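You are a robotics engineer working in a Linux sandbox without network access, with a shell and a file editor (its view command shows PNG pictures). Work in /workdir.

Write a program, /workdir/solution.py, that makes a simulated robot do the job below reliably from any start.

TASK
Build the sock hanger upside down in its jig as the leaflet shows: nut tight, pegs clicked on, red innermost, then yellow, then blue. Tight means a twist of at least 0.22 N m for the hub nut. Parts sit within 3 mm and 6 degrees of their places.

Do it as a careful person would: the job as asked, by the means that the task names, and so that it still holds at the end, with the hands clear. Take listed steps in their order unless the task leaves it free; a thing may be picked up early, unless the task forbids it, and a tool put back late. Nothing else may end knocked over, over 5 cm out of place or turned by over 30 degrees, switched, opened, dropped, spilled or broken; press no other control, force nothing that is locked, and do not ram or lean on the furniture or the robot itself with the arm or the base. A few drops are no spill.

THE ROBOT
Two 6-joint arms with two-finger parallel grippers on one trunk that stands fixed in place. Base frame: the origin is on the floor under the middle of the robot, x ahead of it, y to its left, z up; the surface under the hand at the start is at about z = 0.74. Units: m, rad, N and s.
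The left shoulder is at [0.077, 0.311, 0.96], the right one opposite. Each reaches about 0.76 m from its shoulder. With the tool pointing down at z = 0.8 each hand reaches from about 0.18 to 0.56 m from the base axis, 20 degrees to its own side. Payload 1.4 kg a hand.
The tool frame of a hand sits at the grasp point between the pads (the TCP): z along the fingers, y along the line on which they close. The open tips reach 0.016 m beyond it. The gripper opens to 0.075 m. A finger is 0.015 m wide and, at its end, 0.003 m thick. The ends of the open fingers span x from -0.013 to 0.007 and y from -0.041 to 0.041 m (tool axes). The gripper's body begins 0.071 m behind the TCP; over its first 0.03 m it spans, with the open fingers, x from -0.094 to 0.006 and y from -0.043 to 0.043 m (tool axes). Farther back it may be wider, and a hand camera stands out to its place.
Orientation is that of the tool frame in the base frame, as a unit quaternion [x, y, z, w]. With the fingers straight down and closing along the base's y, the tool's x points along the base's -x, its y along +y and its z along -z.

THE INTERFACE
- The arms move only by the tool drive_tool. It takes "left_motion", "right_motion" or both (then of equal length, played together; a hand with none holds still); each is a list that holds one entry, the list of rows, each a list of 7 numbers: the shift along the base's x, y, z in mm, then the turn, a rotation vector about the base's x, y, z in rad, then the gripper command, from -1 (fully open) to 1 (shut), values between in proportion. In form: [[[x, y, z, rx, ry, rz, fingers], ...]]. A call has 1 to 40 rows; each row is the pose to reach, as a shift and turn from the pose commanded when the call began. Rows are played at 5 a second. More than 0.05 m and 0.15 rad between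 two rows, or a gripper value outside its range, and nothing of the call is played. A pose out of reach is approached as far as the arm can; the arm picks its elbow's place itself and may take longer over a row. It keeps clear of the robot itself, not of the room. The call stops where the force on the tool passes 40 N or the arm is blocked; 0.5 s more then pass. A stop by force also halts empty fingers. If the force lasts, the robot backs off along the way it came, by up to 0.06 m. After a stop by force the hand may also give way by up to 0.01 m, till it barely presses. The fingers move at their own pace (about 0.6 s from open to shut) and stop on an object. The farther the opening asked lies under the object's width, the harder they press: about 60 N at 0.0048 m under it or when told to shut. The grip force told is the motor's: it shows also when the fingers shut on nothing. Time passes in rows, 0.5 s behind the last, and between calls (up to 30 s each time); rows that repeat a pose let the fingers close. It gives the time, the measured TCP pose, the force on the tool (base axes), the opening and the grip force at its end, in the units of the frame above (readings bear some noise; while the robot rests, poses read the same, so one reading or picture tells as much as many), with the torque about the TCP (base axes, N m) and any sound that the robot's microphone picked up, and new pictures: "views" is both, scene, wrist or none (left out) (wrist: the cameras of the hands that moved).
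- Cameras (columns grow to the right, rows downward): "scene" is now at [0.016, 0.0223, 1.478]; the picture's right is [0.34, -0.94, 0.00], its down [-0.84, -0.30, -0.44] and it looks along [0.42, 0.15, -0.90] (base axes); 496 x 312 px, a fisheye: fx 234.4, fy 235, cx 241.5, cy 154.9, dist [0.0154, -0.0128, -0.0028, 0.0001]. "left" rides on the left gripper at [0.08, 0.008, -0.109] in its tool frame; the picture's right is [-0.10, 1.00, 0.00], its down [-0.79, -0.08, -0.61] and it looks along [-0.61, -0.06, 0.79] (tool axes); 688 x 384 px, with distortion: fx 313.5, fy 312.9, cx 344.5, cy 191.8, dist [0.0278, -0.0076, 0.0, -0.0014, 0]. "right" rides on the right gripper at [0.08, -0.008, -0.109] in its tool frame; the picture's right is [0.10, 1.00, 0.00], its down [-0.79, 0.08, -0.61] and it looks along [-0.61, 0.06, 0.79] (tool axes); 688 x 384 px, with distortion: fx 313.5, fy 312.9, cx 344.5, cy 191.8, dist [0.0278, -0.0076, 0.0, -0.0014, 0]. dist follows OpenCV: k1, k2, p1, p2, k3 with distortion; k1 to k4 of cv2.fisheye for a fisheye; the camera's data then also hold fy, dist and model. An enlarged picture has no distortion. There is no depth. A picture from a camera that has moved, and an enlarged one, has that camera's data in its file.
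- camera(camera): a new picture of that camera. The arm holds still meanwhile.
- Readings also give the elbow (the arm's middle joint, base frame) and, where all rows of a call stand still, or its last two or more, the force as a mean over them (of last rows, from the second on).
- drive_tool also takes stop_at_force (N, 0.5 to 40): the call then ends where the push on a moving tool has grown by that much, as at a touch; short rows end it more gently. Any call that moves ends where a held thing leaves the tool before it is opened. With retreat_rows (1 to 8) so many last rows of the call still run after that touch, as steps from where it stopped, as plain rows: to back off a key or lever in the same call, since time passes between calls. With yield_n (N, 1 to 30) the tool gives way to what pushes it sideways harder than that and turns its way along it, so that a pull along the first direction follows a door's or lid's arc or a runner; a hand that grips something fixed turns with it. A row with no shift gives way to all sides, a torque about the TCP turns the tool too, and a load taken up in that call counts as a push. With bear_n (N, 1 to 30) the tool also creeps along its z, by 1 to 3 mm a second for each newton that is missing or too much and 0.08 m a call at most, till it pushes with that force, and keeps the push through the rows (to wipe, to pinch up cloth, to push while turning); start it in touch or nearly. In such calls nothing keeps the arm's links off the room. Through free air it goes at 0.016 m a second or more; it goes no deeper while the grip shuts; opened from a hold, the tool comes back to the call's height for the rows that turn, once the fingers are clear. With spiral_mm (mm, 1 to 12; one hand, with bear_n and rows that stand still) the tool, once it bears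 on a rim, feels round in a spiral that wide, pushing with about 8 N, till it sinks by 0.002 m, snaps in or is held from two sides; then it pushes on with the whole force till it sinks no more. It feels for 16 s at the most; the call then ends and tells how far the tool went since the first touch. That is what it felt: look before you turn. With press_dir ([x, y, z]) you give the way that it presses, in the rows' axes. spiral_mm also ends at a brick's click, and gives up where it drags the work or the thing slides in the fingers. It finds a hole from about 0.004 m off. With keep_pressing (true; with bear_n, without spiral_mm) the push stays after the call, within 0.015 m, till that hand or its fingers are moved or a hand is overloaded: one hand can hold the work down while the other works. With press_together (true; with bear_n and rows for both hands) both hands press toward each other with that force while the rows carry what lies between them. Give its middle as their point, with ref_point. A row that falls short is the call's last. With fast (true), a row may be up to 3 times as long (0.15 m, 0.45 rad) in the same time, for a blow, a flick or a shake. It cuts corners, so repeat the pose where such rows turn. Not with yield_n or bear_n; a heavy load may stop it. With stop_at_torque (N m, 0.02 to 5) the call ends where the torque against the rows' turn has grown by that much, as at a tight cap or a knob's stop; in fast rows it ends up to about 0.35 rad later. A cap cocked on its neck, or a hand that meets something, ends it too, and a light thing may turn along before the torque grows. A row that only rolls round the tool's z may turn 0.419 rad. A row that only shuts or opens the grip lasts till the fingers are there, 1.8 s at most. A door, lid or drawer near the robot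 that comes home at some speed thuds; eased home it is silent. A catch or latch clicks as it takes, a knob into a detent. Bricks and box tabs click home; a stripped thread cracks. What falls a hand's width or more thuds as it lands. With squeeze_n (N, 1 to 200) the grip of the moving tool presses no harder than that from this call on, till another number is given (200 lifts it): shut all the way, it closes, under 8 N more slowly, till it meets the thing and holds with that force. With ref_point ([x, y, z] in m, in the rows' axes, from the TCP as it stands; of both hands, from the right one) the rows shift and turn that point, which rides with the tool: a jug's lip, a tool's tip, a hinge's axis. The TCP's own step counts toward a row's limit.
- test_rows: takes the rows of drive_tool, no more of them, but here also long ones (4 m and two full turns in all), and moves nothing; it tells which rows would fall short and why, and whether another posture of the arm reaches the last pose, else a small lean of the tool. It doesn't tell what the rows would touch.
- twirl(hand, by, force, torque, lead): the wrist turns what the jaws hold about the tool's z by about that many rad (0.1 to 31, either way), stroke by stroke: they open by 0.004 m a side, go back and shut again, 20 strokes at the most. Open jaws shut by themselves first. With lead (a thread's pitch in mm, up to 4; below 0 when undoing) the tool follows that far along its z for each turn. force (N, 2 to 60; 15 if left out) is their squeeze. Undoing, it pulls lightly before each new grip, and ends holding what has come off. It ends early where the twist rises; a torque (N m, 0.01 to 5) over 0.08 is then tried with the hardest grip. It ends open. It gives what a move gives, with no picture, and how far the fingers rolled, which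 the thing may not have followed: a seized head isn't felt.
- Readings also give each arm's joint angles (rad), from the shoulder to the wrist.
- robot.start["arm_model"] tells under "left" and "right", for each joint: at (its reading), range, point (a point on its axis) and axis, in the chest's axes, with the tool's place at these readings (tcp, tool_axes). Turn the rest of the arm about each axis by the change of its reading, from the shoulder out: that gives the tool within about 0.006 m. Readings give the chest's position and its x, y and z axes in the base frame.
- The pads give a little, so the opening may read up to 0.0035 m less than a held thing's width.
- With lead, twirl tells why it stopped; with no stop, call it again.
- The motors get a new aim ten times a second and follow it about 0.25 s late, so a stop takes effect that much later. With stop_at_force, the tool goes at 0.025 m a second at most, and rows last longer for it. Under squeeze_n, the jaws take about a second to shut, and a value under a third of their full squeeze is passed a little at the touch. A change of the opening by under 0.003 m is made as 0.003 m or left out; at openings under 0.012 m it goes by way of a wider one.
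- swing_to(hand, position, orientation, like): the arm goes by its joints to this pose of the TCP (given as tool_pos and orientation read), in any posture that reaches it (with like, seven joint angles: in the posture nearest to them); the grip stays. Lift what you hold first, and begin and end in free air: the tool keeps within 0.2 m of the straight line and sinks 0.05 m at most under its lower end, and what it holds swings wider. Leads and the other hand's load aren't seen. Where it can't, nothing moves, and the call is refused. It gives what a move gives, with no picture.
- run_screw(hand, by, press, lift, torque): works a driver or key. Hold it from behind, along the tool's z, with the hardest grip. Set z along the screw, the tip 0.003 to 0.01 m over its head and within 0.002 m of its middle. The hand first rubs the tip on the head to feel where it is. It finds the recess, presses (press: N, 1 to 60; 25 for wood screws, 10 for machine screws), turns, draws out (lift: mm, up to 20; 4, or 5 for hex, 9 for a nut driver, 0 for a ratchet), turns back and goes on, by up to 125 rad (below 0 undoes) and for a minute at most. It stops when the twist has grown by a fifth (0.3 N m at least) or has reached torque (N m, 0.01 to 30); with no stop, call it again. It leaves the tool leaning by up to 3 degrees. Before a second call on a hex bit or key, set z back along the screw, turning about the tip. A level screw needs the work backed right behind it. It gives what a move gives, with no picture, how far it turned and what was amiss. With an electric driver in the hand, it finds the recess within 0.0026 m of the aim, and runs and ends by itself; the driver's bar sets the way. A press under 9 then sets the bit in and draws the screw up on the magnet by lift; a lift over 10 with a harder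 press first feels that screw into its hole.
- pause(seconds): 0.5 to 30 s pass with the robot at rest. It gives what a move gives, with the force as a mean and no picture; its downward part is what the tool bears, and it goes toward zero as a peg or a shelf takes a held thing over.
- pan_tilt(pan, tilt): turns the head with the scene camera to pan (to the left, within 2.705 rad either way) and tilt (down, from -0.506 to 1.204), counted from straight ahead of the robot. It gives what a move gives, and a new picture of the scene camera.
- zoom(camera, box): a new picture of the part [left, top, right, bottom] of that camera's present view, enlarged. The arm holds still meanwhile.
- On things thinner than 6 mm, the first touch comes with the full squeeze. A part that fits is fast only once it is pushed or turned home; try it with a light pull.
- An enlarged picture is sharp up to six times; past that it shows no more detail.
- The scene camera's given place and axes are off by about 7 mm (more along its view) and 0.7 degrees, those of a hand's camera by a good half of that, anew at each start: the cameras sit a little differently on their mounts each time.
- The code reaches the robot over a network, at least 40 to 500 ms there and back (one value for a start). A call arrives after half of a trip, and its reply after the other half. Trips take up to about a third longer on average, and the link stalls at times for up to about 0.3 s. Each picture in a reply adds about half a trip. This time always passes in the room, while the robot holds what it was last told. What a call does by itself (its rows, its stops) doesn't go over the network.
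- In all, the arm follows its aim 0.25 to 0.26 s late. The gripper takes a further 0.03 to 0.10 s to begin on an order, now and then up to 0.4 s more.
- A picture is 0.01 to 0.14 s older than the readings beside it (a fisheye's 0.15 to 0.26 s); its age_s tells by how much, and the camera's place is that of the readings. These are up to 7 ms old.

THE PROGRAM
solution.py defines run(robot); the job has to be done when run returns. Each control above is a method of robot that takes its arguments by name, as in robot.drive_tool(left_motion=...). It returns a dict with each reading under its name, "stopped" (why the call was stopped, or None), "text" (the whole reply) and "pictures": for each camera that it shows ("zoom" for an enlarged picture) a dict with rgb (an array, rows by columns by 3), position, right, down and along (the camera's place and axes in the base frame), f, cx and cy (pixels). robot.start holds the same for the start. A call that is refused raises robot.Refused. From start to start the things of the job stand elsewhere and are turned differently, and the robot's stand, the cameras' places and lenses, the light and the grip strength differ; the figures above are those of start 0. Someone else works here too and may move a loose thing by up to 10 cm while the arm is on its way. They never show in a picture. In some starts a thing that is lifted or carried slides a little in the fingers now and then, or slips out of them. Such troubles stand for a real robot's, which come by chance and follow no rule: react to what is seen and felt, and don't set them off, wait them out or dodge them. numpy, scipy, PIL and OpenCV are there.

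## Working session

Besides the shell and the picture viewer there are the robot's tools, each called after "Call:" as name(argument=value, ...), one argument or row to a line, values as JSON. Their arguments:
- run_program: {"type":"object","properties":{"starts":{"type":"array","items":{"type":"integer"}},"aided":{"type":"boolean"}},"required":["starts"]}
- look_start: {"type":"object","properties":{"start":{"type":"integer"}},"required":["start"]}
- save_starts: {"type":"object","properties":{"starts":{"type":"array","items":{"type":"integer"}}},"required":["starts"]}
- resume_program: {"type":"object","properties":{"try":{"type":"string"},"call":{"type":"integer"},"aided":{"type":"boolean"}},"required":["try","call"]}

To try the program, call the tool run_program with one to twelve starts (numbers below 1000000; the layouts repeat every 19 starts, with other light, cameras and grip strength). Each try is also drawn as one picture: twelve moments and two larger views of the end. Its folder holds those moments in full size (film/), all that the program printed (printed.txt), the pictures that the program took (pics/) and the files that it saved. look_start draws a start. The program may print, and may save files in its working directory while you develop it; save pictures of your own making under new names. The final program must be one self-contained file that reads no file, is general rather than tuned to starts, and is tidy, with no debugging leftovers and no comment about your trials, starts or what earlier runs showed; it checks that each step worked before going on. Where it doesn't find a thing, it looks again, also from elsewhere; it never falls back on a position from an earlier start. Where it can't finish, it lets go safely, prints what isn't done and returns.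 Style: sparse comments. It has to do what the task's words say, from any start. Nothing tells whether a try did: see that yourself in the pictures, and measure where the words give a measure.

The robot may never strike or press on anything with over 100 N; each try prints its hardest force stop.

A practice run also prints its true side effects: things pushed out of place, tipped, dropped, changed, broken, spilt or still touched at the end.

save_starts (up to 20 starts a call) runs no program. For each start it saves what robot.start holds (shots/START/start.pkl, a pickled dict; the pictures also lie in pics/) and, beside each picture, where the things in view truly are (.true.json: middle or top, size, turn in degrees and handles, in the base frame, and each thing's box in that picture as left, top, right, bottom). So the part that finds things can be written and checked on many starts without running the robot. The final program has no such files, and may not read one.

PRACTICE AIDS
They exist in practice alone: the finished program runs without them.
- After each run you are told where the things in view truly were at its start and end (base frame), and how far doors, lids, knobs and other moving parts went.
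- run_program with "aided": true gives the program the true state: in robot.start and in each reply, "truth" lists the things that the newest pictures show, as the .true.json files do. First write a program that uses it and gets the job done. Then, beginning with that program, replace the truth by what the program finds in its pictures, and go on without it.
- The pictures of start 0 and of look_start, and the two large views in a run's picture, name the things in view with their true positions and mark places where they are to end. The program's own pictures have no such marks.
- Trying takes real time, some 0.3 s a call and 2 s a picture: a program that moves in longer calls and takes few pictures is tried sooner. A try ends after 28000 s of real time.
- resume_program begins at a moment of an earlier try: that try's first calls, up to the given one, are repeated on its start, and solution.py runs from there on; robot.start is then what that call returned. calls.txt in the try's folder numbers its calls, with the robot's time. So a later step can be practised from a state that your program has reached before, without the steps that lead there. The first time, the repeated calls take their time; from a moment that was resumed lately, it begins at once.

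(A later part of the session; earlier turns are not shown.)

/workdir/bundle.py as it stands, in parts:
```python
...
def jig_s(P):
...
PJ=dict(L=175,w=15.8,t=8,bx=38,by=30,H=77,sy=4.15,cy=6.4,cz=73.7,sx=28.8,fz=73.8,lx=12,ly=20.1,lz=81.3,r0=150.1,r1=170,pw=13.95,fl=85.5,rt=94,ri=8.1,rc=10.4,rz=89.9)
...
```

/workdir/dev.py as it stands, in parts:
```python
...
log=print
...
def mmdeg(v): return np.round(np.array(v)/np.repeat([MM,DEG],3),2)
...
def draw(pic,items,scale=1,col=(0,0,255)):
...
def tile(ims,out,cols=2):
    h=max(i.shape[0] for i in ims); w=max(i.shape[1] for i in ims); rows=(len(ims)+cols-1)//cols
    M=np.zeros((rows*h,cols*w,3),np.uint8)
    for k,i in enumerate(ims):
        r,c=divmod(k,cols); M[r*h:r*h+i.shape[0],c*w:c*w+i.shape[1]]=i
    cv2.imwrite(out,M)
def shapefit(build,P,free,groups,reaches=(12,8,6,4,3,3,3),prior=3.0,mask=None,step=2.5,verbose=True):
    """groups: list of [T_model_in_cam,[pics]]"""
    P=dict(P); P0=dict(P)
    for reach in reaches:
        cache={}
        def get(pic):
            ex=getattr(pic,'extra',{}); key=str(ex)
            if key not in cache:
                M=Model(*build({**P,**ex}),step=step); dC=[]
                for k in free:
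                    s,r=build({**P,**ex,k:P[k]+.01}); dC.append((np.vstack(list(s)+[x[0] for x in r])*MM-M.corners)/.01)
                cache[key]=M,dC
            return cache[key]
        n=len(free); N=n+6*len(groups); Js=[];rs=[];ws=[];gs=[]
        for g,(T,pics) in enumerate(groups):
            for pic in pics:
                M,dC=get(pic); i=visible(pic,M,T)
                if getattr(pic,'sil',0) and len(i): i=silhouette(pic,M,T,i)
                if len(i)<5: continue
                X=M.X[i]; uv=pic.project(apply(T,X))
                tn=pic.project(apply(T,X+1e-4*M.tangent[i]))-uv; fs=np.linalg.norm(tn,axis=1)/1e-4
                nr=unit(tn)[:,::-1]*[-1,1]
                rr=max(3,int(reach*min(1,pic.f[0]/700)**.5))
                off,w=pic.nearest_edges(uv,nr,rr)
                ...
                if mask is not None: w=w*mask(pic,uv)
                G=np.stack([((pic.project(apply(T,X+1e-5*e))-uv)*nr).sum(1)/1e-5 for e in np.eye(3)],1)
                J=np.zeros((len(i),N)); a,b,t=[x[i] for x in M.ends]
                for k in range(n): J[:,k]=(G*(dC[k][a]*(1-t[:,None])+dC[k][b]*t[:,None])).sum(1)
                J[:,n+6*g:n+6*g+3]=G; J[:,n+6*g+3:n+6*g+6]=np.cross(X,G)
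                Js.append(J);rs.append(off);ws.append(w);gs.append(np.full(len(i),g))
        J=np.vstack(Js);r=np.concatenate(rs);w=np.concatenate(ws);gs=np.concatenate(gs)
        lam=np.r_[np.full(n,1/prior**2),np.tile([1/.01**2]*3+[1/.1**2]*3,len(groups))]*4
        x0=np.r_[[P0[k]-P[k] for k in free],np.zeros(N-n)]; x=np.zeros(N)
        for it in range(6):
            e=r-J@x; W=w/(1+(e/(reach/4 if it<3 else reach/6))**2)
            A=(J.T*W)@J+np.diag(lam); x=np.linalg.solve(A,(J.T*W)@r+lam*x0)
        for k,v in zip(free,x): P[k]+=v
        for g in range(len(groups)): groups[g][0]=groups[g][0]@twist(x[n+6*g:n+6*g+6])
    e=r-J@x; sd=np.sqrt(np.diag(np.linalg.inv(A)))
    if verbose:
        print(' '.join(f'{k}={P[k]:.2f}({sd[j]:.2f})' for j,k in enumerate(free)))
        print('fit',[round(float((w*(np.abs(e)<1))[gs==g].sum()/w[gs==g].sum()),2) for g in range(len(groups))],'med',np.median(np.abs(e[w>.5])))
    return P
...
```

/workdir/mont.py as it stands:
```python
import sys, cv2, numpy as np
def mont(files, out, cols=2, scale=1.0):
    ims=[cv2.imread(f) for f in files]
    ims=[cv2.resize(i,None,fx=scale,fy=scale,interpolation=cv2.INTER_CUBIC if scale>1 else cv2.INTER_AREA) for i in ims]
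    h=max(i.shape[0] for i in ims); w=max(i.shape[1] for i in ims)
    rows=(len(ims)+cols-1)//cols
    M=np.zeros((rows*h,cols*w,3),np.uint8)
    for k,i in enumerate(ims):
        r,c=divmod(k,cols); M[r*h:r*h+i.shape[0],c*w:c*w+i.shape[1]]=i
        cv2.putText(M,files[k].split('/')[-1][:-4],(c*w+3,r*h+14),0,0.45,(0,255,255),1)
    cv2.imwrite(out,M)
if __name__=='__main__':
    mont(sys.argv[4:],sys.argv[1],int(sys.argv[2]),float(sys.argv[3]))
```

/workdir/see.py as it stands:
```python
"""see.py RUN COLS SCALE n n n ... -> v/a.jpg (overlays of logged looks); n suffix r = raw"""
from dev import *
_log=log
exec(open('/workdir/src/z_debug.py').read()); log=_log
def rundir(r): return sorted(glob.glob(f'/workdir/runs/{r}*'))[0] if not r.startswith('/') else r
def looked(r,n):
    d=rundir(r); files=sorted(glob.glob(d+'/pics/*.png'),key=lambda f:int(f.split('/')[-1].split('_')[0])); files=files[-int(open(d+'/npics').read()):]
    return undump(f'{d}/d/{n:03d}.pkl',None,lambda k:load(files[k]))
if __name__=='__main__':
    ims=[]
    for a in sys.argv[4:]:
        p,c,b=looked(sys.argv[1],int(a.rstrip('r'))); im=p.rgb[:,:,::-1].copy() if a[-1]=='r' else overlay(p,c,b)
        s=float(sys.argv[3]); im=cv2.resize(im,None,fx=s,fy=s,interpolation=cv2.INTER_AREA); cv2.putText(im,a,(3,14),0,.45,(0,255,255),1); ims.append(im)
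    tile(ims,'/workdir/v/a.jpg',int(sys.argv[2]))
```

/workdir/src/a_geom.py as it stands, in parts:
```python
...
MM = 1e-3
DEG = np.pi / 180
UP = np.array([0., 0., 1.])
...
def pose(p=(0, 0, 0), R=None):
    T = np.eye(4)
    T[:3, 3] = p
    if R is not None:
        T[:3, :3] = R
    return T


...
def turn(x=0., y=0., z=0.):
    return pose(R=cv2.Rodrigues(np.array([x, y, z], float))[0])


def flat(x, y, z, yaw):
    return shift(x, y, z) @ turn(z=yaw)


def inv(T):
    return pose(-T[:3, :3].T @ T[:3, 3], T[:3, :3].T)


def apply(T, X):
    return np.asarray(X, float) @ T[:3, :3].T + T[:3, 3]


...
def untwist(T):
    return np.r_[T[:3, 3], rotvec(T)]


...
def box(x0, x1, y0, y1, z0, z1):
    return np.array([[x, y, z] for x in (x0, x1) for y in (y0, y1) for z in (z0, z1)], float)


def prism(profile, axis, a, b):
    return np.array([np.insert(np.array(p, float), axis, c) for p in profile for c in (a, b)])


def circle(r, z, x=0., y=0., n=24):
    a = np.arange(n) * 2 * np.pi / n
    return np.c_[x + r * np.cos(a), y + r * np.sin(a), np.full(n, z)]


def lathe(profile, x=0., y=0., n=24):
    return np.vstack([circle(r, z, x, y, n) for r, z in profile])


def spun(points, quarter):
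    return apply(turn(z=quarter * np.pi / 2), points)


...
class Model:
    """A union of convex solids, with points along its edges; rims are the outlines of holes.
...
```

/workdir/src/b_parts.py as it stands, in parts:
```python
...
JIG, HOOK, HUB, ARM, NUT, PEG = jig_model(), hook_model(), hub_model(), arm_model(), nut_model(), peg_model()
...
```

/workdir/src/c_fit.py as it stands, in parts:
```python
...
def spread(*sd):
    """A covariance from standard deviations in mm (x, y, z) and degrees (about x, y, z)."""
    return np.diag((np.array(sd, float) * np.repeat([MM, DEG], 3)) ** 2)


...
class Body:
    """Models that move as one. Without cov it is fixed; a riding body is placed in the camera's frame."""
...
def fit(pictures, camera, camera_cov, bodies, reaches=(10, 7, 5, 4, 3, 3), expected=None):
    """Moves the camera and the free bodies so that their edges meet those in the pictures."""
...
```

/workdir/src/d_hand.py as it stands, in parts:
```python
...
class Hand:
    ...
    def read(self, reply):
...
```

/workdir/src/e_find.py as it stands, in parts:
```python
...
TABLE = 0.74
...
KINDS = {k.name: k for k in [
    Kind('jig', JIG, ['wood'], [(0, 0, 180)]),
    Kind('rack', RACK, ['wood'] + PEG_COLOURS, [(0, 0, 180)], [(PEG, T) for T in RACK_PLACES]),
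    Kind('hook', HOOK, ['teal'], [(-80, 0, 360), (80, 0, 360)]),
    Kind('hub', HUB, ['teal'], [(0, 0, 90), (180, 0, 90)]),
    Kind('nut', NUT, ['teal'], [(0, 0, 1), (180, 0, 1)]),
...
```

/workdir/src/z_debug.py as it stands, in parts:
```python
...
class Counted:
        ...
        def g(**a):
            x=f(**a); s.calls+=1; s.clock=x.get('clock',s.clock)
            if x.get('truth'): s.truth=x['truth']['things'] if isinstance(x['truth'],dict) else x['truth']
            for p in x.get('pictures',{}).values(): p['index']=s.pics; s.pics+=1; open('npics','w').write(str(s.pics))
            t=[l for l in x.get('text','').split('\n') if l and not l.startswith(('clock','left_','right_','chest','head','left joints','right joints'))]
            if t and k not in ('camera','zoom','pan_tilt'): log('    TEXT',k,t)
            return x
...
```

```bash
cd /workdir; cut -c1-75 runs/020_start11/log.txt | paste - - | cut -c1-110; cat fitpeg.py | head -30
```

```text
[37/0]   look [-0.2  -0.62 -0.26  0.05 -0.03 -0.13] 0.29/30 0	[37/2] VIEW hook [[0.962, 0.0474, 0.2687, 0.2775
[40/2]   look [-1.77  0.06 -1.22 -0.26  0.4  -0.45] 0.29/363 0	[40/4] VIEW hook [[0.962, 0.0474, 0.2687, 0.277
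[43/4]   look [ 2.16  0.94 -0.58 -0.1   0.39  0.23] 0.75/126 0	[43/6] VIEW hook [[0.962, 0.0474, 0.2687, 0.277
[46/6]   look [-0.16 -0.38 -0.42 -0.09 -0.22 -0.17] 0.80/204 0	[46/8] VIEW hook [[0.962, 0.0474, 0.2687, 0.277
[49/8]   look [0. 0. 0. 0. 0. 0.] 0.00/0 0	[49/10] VIEW hook [[0.962, 0.0474, 0.2687, 0.2775], [-0.2729, 0.167
[52/10]   look [0. 0. 0. 0. 0. 0.] 0.00/0 0	[52/12] VIEW hook [[0.962, 0.0474, 0.2687, 0.2775], [-0.2729, 0.16
[55/12]   look [ 0.03  0.23 -0.07 -0.03 -0.03 -0.  ] 0.40/6 0	[55/14] VIEW arm [[-0.9577, -0.2879, -0.0001, 0.
[58/14]   look [ 2.44  2.31 -0.45 -0.03  0.37  0.41] 0.76/294 0	[58/16] VIEW arm [[-0.9577, -0.2879, -0.0001, 
[61/16]   look [ 0.47  0.17  0.11 -0.07  0.03  0.08] 0.73/118 0	[61/18] VIEW arm [[-0.9577, -0.2879, -0.0001, 
[64/18]   look [-0.48  0.53  0.05 -0.12 -0.04 -0.04] 0.80/170 0	[64/20] VIEW arm [[-0.9577, -0.2879, -0.0001, 
[67/20]   look [-0.16 -0.38 -0.67  0.1  -0.1   0.05] 0.95/7 0	[67/22] VIEW arm [[-0.9577, -0.2879, -0.0001, 0.
[70/22]   look [0. 0. 0. 0. 0. 0.] 0.00/0 0	[70/24] VIEW arm [[-0.9577, -0.2879, -0.0001, 0.4744], [0.2879, -0
[74/24]   look [1.39 0.46 0.2  0.1  0.32 0.25] 0.58/598 0	[74/26] VIEW rack [[-0.7366, -0.6763, 0.0005, 0.4229
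[77/26]   look [ 0.58  0.06 -1.35  0.11  0.23  0.22] 0.78/777 0	[77/28] VIEW rack [[-0.7366, -0.6763, 0.0005, 
[80/28]   look [ 0.42  0.22  0.08 -0.06 -0.04  0.04] 0.81/766 0	[80/30] VIEW rack [[-0.7366, -0.6763, 0.0005, 
[83/30]   look [-0.2  -0.33 -0.33  0.17 -0.03  0.05] 0.79/690 0	[83/32] VIEW rack [[-0.7366, -0.6763, 0.0005, 
[86/32]   look [-0.19 -0.15 -0.26 -0.03 -0.18 -0.08] 0.79/474 0	[86/34] VIEW rack [[-0.7366, -0.6763, 0.0005, 
[89/34]   look [-0.39 -0.09 -0.15  0.1  -0.18 -0.08] 0.80/272 0	[89/36] VIEW rack [[-0.7366, -0.6763, 0.0005, 
[93/36]   look [-1.36  0.39  1.32  0.38  0.04 -0.51] 0.43/440 0	[93/38] VIEW nut [[1.0, -0.0013, -0.0001, 0.28
[96/38]   look [ 0.01 -2.62 -0.48 -0.26  0.12  0.25] 0.80/476 0	[96/40] VIEW nut [[1.0, -0.0013, -0.0001, 0.28
[99/40]   look [-0.6  -0.32 -0.76  0.09 -0.12  0.01] 0.84/408 0	[99/42] VIEW nut [[1.0, -0.0013, -0.0001, 0.28
[102/42]   look [-0.99 -0.01 -0.56  0.1  -0.1  -0.11] 0.70/930 0	[102/44] VIEW nut [[1.0, -0.0013, -0.0001, 0.
[105/44]   look [-0.52  0.05  0.2  -0.02 -0.12 -0.01] 0.75/584 0	[105/46] VIEW nut [[1.0, -0.0013, -0.0001, 0.
[108/46]   look [-0.09  0.19  0.4  -0.22 -0.14 -0.08] 0.78/492 0	[108/48] VIEW nut [[1.0, -0.0013, -0.0001, 0.
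[111/48]   look [-0.52  1.08  0.31 -0.23 -0.07 -0.23] 0.71/131 0	[111/50] VIEW rack [[-0.9439, -0.3301, 0.0003
[114/50]   look [-0.39 -0.11  0.8   0.1   0.02  0.11] 0.68/602 0	[114/52] VIEW rack [[-0.9439, -0.3301, 0.0003
[117/52]   look [ 0.1   0.88  0.15 -0.26 -0.03  0.01] 0.79/244 0	[117/54] VIEW rack [[-0.9439, -0.3301, 0.0003
[120/54]   look [ 0.39  0.13 -0.31  0.03  0.12  0.07] 0.82/17 0	[120/56] VIEW rack [[-0.9439, -0.3301, 0.0003,
[123/56]   look [0. 0. 0. 0. 0. 0.] 0.00/0 0	[123/58] VIEW rack [[-0.9439, -0.3301, 0.0003, 0.3822], [0.3301, 
[126/58]   look [0. 0. 0. 0. 0. 0.] 0.00/0 0	[126/60] VIEW rack [[-0.9439, -0.3301, 0.0003, 0.3822], [0.3301, 
from fitparts import *
P=dict(r=6.8,h=12,sx=1.3,sy=3,z0=19,z0b=19,a0=10,a1=12.5,b0=2,b1=8,z1=42,c1=6.5,z2=65,d=3,z3=74,c0=.3,z4=68,y=6,pr=3,py=6.2,pz=42)
def rack(P):
    S=[box(-P['rx'],P['rx'],-P['ry'],P['ry'],-P['rt'],0)]
    for x in (-1,1):
        for y in (-1,0,1): S+=[s+[x*P['dx'],y*P['dy'],P['dz']] for s in peg(P)[0]]
    return S,[]
P.update(rx=42,ry=66,rt=14,dx=22.5,dy=44,dz=0)
def col(p):
    r,g,b=np.moveaxis(p.tone,2,0); return np.clip((np.maximum.reduce([r-g-.45,b-g-.3,g-b-.5]))/.1,-.5,1)
T=flat(.4435,.1815,.754,4*DEG)
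M=Model(*rack(P),step=2); M2=Model(rack(P)[0][1:],step=5)
G=[]
for f in [D+'010_zoom.png',D+'014_zoom.png',D7+'005_zoom.png',D7+'010_zoom.png']:
    p=load(f); full=load(prev(f)); T0=align(full,M2,inv(p.told)@T,col(full),30); G.append([align(p,M2,T0,col(p),25),[p,full]])
shapefit(rack,P,['rx','ry'],G,reaches=(24,16,12,10),verbose=False,mask=notdark)
P=shapefit(rack,P,[k for k in P if k not in('z3','dz')],G,reaches=(16,12,10,8,6,5,4,3,3),prior=2,mask=notdark)
M=Model(*rack(P),step=2)
tile([draw(g[1][0],[(M,g[0])]) for g in G],'v/a.png')
```

```bash
cd /workdir && python3 - <<'E'
s=open('dev.py').read()
s=s.replace("mask=None,step=2.5,verbose=True):","mask=None,step=2.5,verbose=True,anchor=None):")
s=s.replace("    P=dict(P); P0=dict(P)\n","    P=dict(P); P0=dict(P); G0=anchor and [g[2] for g in groups]\n")
s=s.replace("for g,(T,pics) in enumerate(groups):\n            for pic in pics:","for g,(T,pics,*_) in enumerate(groups):\n            for pic in pics:")
s=s.replace("x=np.zeros(N)\n        for it","x=np.zeros(N)\n        if anchor:\n            lam[n:]=np.tile([1/anchor[0]**2]*3+[1/anchor[1]**2]*3,len(groups))*4; x0[n:]=np.concatenate([untwist(inv(g[0])@T0) for g,T0 in zip(groups,G0)])\n        for it")
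open('dev.py','w').write(s)
E
cat > bundle2.py <<'E'
from bundle import *
PJ.update(w=15.9,t=8.2,bx=38,by=30,H=77.1,sy=4.15,cy=6.5,cz=73.9,sx=28.9,fz=73.9,lx=11.5,ly=20.1,lz=82.1,r0=150.4,pw=13.85,fl=85.6,rt=94.05,ri=8.1,rc=10.35,rz=90)
def hook_s(P):
    R,r,c,t0,t1,f,ft,sr,st,bz=[P[k] for k in 'R r c t0 t1 f ft sr st bz'.split()]
    b = np.arange(12) * np.pi / 6
    rings = [np.c_[(R + r * np.cos(b)) * np.sin(t), r * np.sin(b), c + (R + r * np.cos(b)) * np.cos(t)] for t in np.linspace(t0/25, t1/25, 14)]
    bend = np.vstack([rings[0], np.c_[np.zeros(12), r * np.sin(b), bz + r * np.cos(b)]])
    return [box(-f, f, -f, f, 0, ft), lathe([(sr, ft), (sr, st-1), (sr-1, st)], n=16), lathe([(r, 0), (r, bz-2.5)], n=16), bend] + [np.vstack(rings[i:i + 2]) for i in range(13)],[]
def nut_s(P): return [lathe([(P['R'], 0), (P['R'], P['b'])], n=48), lathe([(P['r'], P['b']), (P['r'], P['h'])], n=32)], [(circle(P['hr'], P['h']), UP)]
def arm_s(P): return [box(-P['l'], P['l'], -P['w'], P['w'], 0, P['h'])] + [lathe([(P['sr'], P['h']), (P['sr'], P['sh']-.7),(P['sr2'],P['sh'])], P[x], 0, 12) for x in ('s1','s2','s3')], [(circle(P['hr'], P['h'], P['hx'], 0, 16), UP)]
def peg_s(P):
    solids = [lathe([(P['r'], 0), (P['r'], P['h'])], n=16), box(-P['sx'], P['sx'], -P['sy'], P['sy'], P['h'], P['z1'])]
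    for q in (0, 2):
        solids.append(spun(prism([(P['a0'], P['z0']), (P['a1'], P['z0']), (P['b1'], P['z1']), (P['b0'], P['z1'])], 1, -P['y'], P['y']), q))
        solids.append(spun(prism([(0, P['z1']), (P['b1'], P['z1']), (P['c1'], P['z2']), (P['d'], P['z3']), (0, P['z4'])], 1, -P['y'], P['y']), q))
    solids.append(lathe([(P['pr'], -P['py']), (P['pr'], P['py'])], n=12)[:, [0, 2, 1]] + [0, 0, P['pz']])
    return solids
def rack_s(P): return [box(-P['rx'],P['rx'],-P['ry'],P['ry'],0,P['rt'])]+[s+[x*P['dx'],y*P['dy'],P['rt']] for x in (-1,1) for y in (-1,0,1) for s in peg_s(P)],[]
PP=dict(r=6.85,h=12.3,sx=1.55,sy=2.75,z0=16.8,a0=9.5,a1=12.3,b0=1.3,b1=7.3,z1=44.2,c1=6.4,z2=65.4,d=3.9,z3=74,z4=69.3,y=5.95,pr=3.2,py=6.3,pz=43.1,rx=41.8,ry=65.8,rt=14,dx=22.5,dy=44)
SETS=dict(hook=(1,hook_s,dict(R=25,r=3.5,c=-37.5,t0=10,t1=130.5,f=14,ft=5,sr=4,st=33,bz=-11.5)),arm=(13,arm_s,dict(l=80,w=7,h=12,sr=3,sr2=2.3,sh=21,s1=-17,s2=28.3,s3=73.6,hr=3.6,hx=-67)),rack=(25,rack_s,PP),nut=(37,nut_s,dict(R=28,b=3.6,r=15.4,h=20,hr=4.05)),rack2=(49,rack_s,PP))
name=sys.argv[1]; n0,shape,P=SETS[name]
line=[l for l in open(rundir('020')+'/log.txt') if f'/{n0+1}] VIEW' in l][0]; T0=np.array(eval(line[line.index('[['):]))
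G=[]
for n in range(n0,n0+12,2):
    p,c,b=looked('020',n); p2,_,_=looked('020',n+1); J=[x for x in b if x.parts[0][0] is JIG][0].parts[0][1]
    parts=KINDS[name.rstrip('2')].parts; fr=pose(np.r_[T0[:2,3],TABLE])
    if n==n0: body=Body([(m,inv(fr)@T0@o) for m,o in parts],fr,spread(8,8,.1,.1,.1,3))
    jig=Body(JIG,J); body.prior=body.T
    for reaches in ((30,22,16,12,8),(8,6,4,3,3)): c2,_=fit([p],c if reaches[0]>10 else c2,spread(1,1,1,.3,.3,.3),[body,jig],reaches,c)
    body.cov=body.post+spread(1,1,0,0,0,.3)
    print(n,mmdeg(untwist(inv(c)@c2)),round(body.match,2),round(jig.match,2),round(jig.seen),mmdeg(untwist(inv(fr)@body.T)))
    G.append([inv(c2)@fr,[p,p2],inv(c if jig.seen<50 else c2)@fr])
T1=inv(fr)@body.T@inv(fr)@T0; T1[:3,3]/=MM; J1=inv(fr)@J; J1[:3,3]/=MM
def build(P):
    T=flat(P['X'],P['Y'],P['Z'],P['yaw']*DEG)@T1@turn(x=P['tip']*DEG); s,r=shape(P)
    return [apply(T,x) for x in s]+[apply(J1,x) for x in jig_s(PJ)],[(apply(T,x),T[:3,:3]@n) for x,n in r]
P={**P,'X':0,'Y':0,'Z':0,'yaw':0,'tip':0}
free=[k for k in P if k not in (('Z','tip') if name!='hook' else ())]
P=shapefit(build,P,free,G,reaches=(12,9,6,4,3,3),prior=1.0,mask=notdark,step=2.5,anchor=(.001,.004))
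M=Model(*build(P)); tile([cv2.resize(draw(G[k][1][1],[(M,G[k][0])]),None,fx=.7,fy=.7,interpolation=cv2.INTER_AREA) for k in (0,2,4)],f'v/{name}.jpg',3)
E
for n in hook arm nut rack rack2; do echo $n; python3 bundle2.py $n; done; python3 mont.py v/a.jpg 1 1 v/hook.jpg v/arm.jpg v/nut.jpg v/rack.jpg
```

```text
hook
1 [ 1.74  0.74 -0.61 -0.41  0.63 -0.14] 0.54 0.26 313 [-1.46  0.64 -0.    0.   -0.    0.77]
3 [ 2.26  0.72  0.51 -0.25  0.25  0.49] 0.44 0.49 433 [-1.41  0.82 -0.   -0.   -0.    0.82]
5 [-1.21 -0.09 -1.16 -0.08  0.2  -0.43] 0.55 0.4 391 [-0.28  1.86  0.   -0.01  0.    0.72]
7 [ 0.04  0.11 -0.09  0.03 -0.03 -0.05] 0.45 0.45 405 [ 0.4   1.28  0.   -0.01  0.    0.72]
9 [-1.22 -0.11 -0.45  0.08 -0.32 -0.09] 0.42 0.0 0 [-1.18  1.53  0.   -0.01  0.    0.59]
11 [ 0.03  0.31 -0.5  -0.08  0.06 -0.03] 0.44 0.0 0 [-1.    1.9  -0.   -0.01  0.    0.46]
R=23.86(0.04) r=3.34(0.03) c=-35.90(0.09) t0=10.24(0.34) t1=130.71(0.08) f=13.41(0.04) ft=4.54(0.07) sr=3.91(0.03) st=32.44(0.09) bz=-11.81(0.14) X=0.79(0.11) Y=-0.61(0.15) Z=0.08(0.17) yaw=0.46(0.06) tip=-0.03(0.07)
fit [0.72, 0.76, 0.79, 0.8, 0.66, 0.72] med 0.542038581312962
arm
13 [ 0.98  0.65 -0.51 -0.2   0.56 -0.07] 0.74 0.26 294 [ 0.62  1.64 -0.   -0.01  0.01  0.45]
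15 [ 0.27 -0.28  0.3  -0.04 -0.02 -0.01] 0.68 0.5 424 [ 0.17  1.19  0.   -0.02 -0.    0.39]
17 [-0.36  0.2  -0.28  0.02  0.06  0.03] 0.72 0.38 404 [ 0.84  1.3   0.   -0.02  0.01  0.02]
19 [ 0.03  0.01  0.17  0.03 -0.02 -0.02] 0.77 0.79 178 [ 0.89  0.94  0.   -0.02  0.    0.03]
21 [-0.12  0.22 -0.06 -0.08 -0.06  0.  ] 0.67 0.5 24 [ 0.75  0.83 -0.   -0.02  0.    0.03]
23 [ 0.34 -0.02 -0.16  0.09  0.16 -0.14] 0.78 0.0 0 [ 1.39  1.01 -0.   -0.01  0.01 -0.24]
l=82.00(0.18) w=7.02(0.02) h=11.52(0.08) sr=2.83(0.04) sr2=3.10(0.03) sh=19.84(0.08) s1=-18.02(0.18) s2=27.02(0.17) s3=72.08(0.18) hr=3.38(0.11) hx=-66.20(0.22) X=0.91(0.20) Y=-0.28(0.14) yaw=0.30(0.05)
fit [0.9, 0.88, 0.85, 0.85, 0.91, 0.96] med 0.2004684380338859
nut
37 [-1.6  -0.17 -1.56  0.11 -0.08  0.03] 0.64 0.71 402 [ 3.15 -0.52  0.01 -0.    0.    0.05]
39 [-0.12 -0.26  0.01 -0.08  0.03  0.  ] 0.62 0.83 408 [ 1.73  0.11  0.   -0.    0.    0.03]
41 [-0.14  0.23  0.07  0.09  0.04  0.01] 0.56 0.76 319 [ 1.25 -0.3   0.    0.    0.    0.03]
43 [-0.05  0.06 -0.24 -0.01  0.05  0.01] 0.64 0.72 625 [ 1.09 -0.64 -0.    0.    0.    0.02]
45 [ 0.1   0.01  0.08  0.03 -0.03 -0.03] 0.59 0.65 664 [ 0.43 -0.76  0.    0.01 -0.   -0.01]
47 [ 0.29 -0.1   0.1  -0.04 -0.05 -0.03] 0.59 0.52 830 [ 0.11  0.52  0.    0.   -0.    0.01]
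R=29.06(0.02) b=2.03(0.07) r=16.01(0.02) h=19.05(0.07) hr=4.21(0.05) X=0.46(0.04) Y=-0.42(0.03) yaw=0.04(0.42)
fit [0.86, 0.89, 0.87, 0.74, 0.81, 0.83] med 0.2656481478670212
rack
25 [0.14 0.19 0.39 0.06 0.1  0.06] 0.8 0.53 712 [ 0.91  0.85 -0.02  0.    0.01 -0.04]
27 [-0.01  0.79 -0.14  0.07  0.03 -0.06] 0.8 0.67 513 [ 0.68  1.27 -0.06  0.01  0.02  0.05]
29 [-0.03  0.7  -0.41  0.03  0.03  0.09] 0.72 0.77 452 [ 0.34  1.7  -0.1   0.02 -0.01  0.05]
31 [ 0.23  0.25 -0.57  0.    0.03  0.05] 0.78 0.77 548 [ 0.28  0.79 -0.12  0.04 -0.   -0.03]
33 [-0.32  0.02 -0.36 -0.1   0.05  0.14] 0.79 0.83 253 [-0.22  0.17 -0.17  0.06 -0.   -0.03]
35 [ 0.31  0.17 -0.06  0.04 -0.06  0.01] 0.78 0.8 272 [ 0.63  0.11 -0.19  0.06 -0.01 -0.11]
r=6.88(0.02) h=12.38(0.06) sx=1.46(0.02) sy=2.87(0.04) z0=16.79(0.06) a0=9.53(0.04) a1=12.27(0.02) b0=1.28(0.08) b1=7.32(0.03) z1=44.27(0.24) c1=6.36(0.03) z2=66.17(0.19) d=3.97(0.02) z3=74.27(0.06) z4=70.00(0.06) y=5.90(0.01) pr=3.28(0.02) py=6.39(0.03) pz=43.45(0.06) rx=41.84(0.03) ry=65.85(0.04) rt=12.79(0.06) dx=22.53(0.01) dy=44.08(0.01) X=0.02(0.03) Y=0.57(0.03) yaw=0.14(0.01)
fit [0.86, 0.91, 0.89, 0.9, 0.9, 0.88] med 0.2710732449039226
rack2
49 [-0.27  0.25 -0.53  0.    0.07  0.1 ] 0.8 0.39 489 [ 0.68 -1.43 -0.01 -0.01 -0.03 -0.17]
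51 [-0.2   0.67 -0.4  -0.    0.01 -0.08] 0.8 0.68 426 [ 0.79 -1.21 -0.03 -0.02 -0.04 -0.13]
53 [ 0.14  0.26 -0.7  -0.04 -0.09 -0.08] 0.8 0.63 310 [ 0.95 -1.34 -0.04 -0.04 -0.03 -0.02]
55 [ 0.29  0.73 -0.34 -0.09  0.07 -0.01] 0.72 0.73 17 [ 0.92 -1.29 -0.05 -0.05 -0.03 -0.02]
57 [ 0.48  0.4  -0.85 -0.03  0.24  0.19] 0.76 0.0 0 [ 0.17 -2.18 -0.05 -0.06 -0.02 -0.01]
59 [ 0.09  0.59 -0.42 -0.07 -0.02 -0.08] 0.83 0.0 0 [ 0.09 -1.57 -0.06 -0.06 -0.03 -0.08]
r=6.87(0.02) h=12.49(0.06) sx=1.57(0.02) sy=2.67(0.04) z0=16.91(0.06) a0=9.51(0.04) a1=12.25(0.02) b0=1.27(0.09) b1=7.30(0.03) z1=44.38(0.25) c1=6.33(0.03) z2=66.15(0.19) d=3.90(0.02) z3=74.29(0.07) z4=69.91(0.08) y=5.86(0.01) pr=3.27(0.03) py=6.36(0.03) pz=43.48(0.07) rx=41.75(0.04) ry=65.70(0.06) rt=13.29(0.13) dx=22.47(0.02) dy=43.93(0.03) X=0.47(0.11) Y=0.31(0.12) yaw=-0.00(0.03)
fit [0.89, 0.87, 0.92, 0.84, 0.84, 0.89] med 0.290705031894757
```

View /workdir/v/a.jpg

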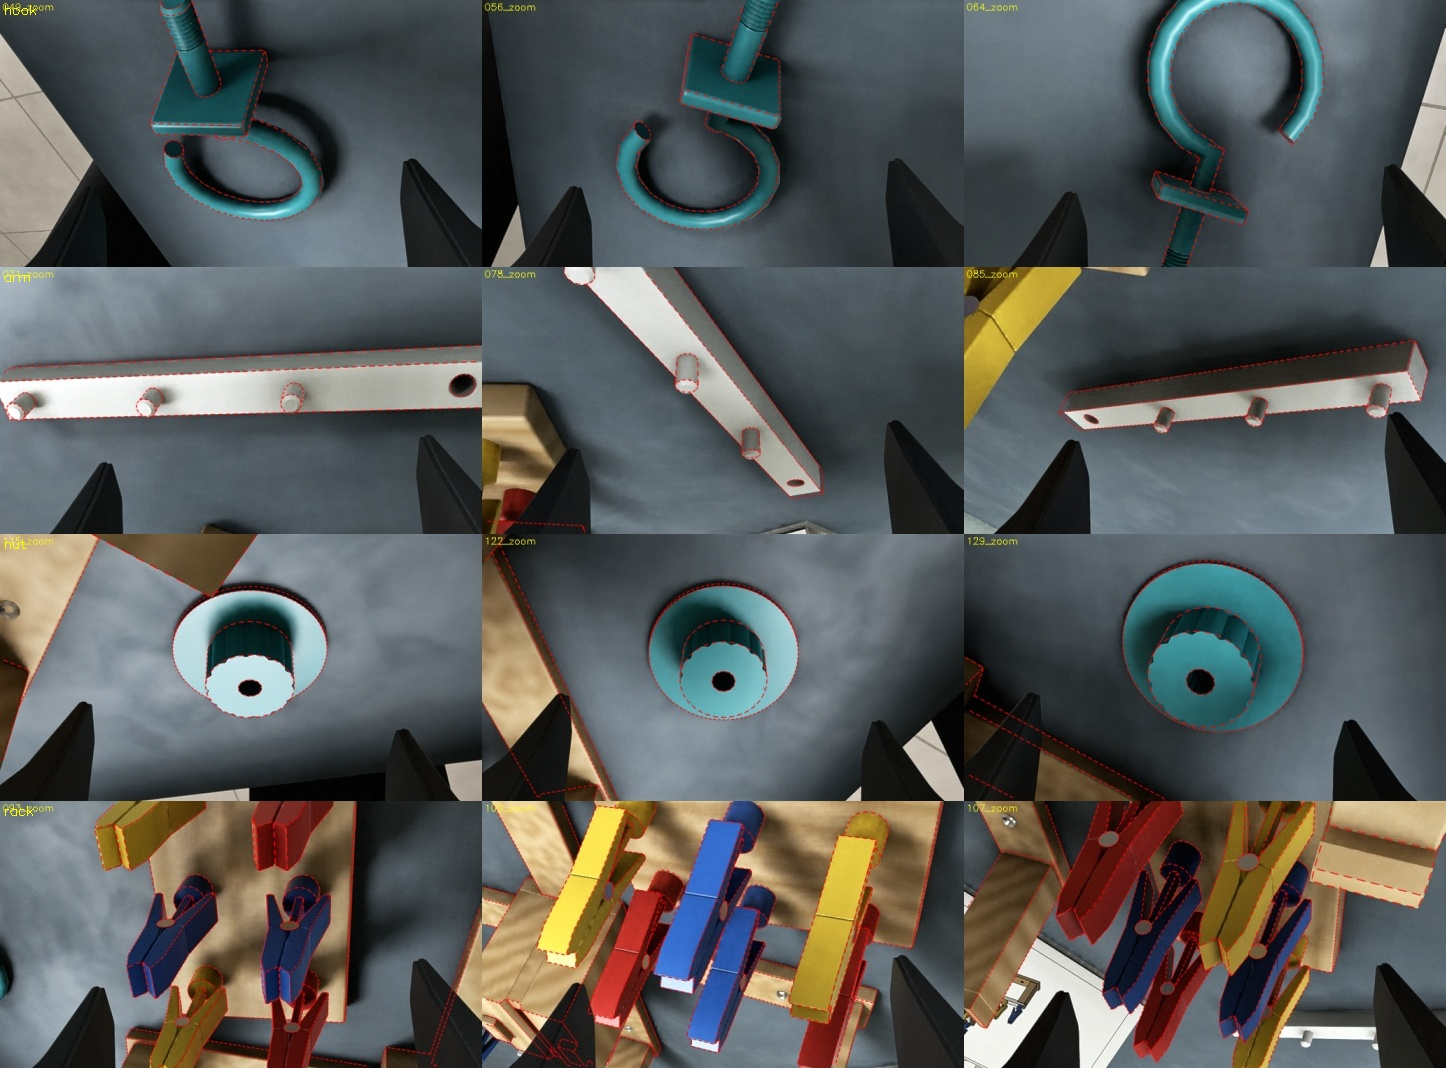

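```bash
cd /workdir && python3 - <<'E'
s=open('bundle2.py').read()
s=s.replace("box(-P['l'], P['l'],","box(-P['l0'], P['l'],").replace("dict(l=80,w=7","dict(l0=80,l=80,w=7")
s=s.replace("free=[k for k in P if k not in (('Z','tip') if name!='hook' else ())]","free=[k for k in P if k not in (('h','tip','X') if name=='arm' else ('h','tip') if name=='nut' else ('rt','tip') if name!='hook' else ())]")
s=s.replace("M=Model(*build(P)); tile(","M=Model(*build(P)); tile([draw(G[k][1][1],[(M,G[k][0])]) for k in (1,2,3,5)],'v/b.jpg'); tile(")
open('bundle2.py','w').write(s)
E
python3 bundle2.py nut | tail -2; python3 bundle2.py arm | tail -2
```

```text
R=29.06(0.02) b=2.96(0.06) r=16.01(0.02) hr=4.21(0.05) X=0.47(0.04) Y=-0.43(0.03) Z=-1.01(0.07) yaw=0.06(0.41)
fit [0.88, 0.88, 0.9, 0.76, 0.85, 0.85] med 0.2525826220064026
l0=79.18(0.22) l=81.36(0.14) w=7.00(0.02) sr=2.83(0.04) sr2=3.08(0.03) sh=20.29(0.04) s1=-18.49(0.14) s2=26.47(0.13) s3=71.48(0.14) hr=3.39(0.10) hx=-66.62(0.20) Y=-0.02(0.14) Z=-0.01(0.16) yaw=0.32(0.05)
fit [0.9, 0.86, 0.85, 0.79, 0.91, 0.97] med 0.22204359093193704
```

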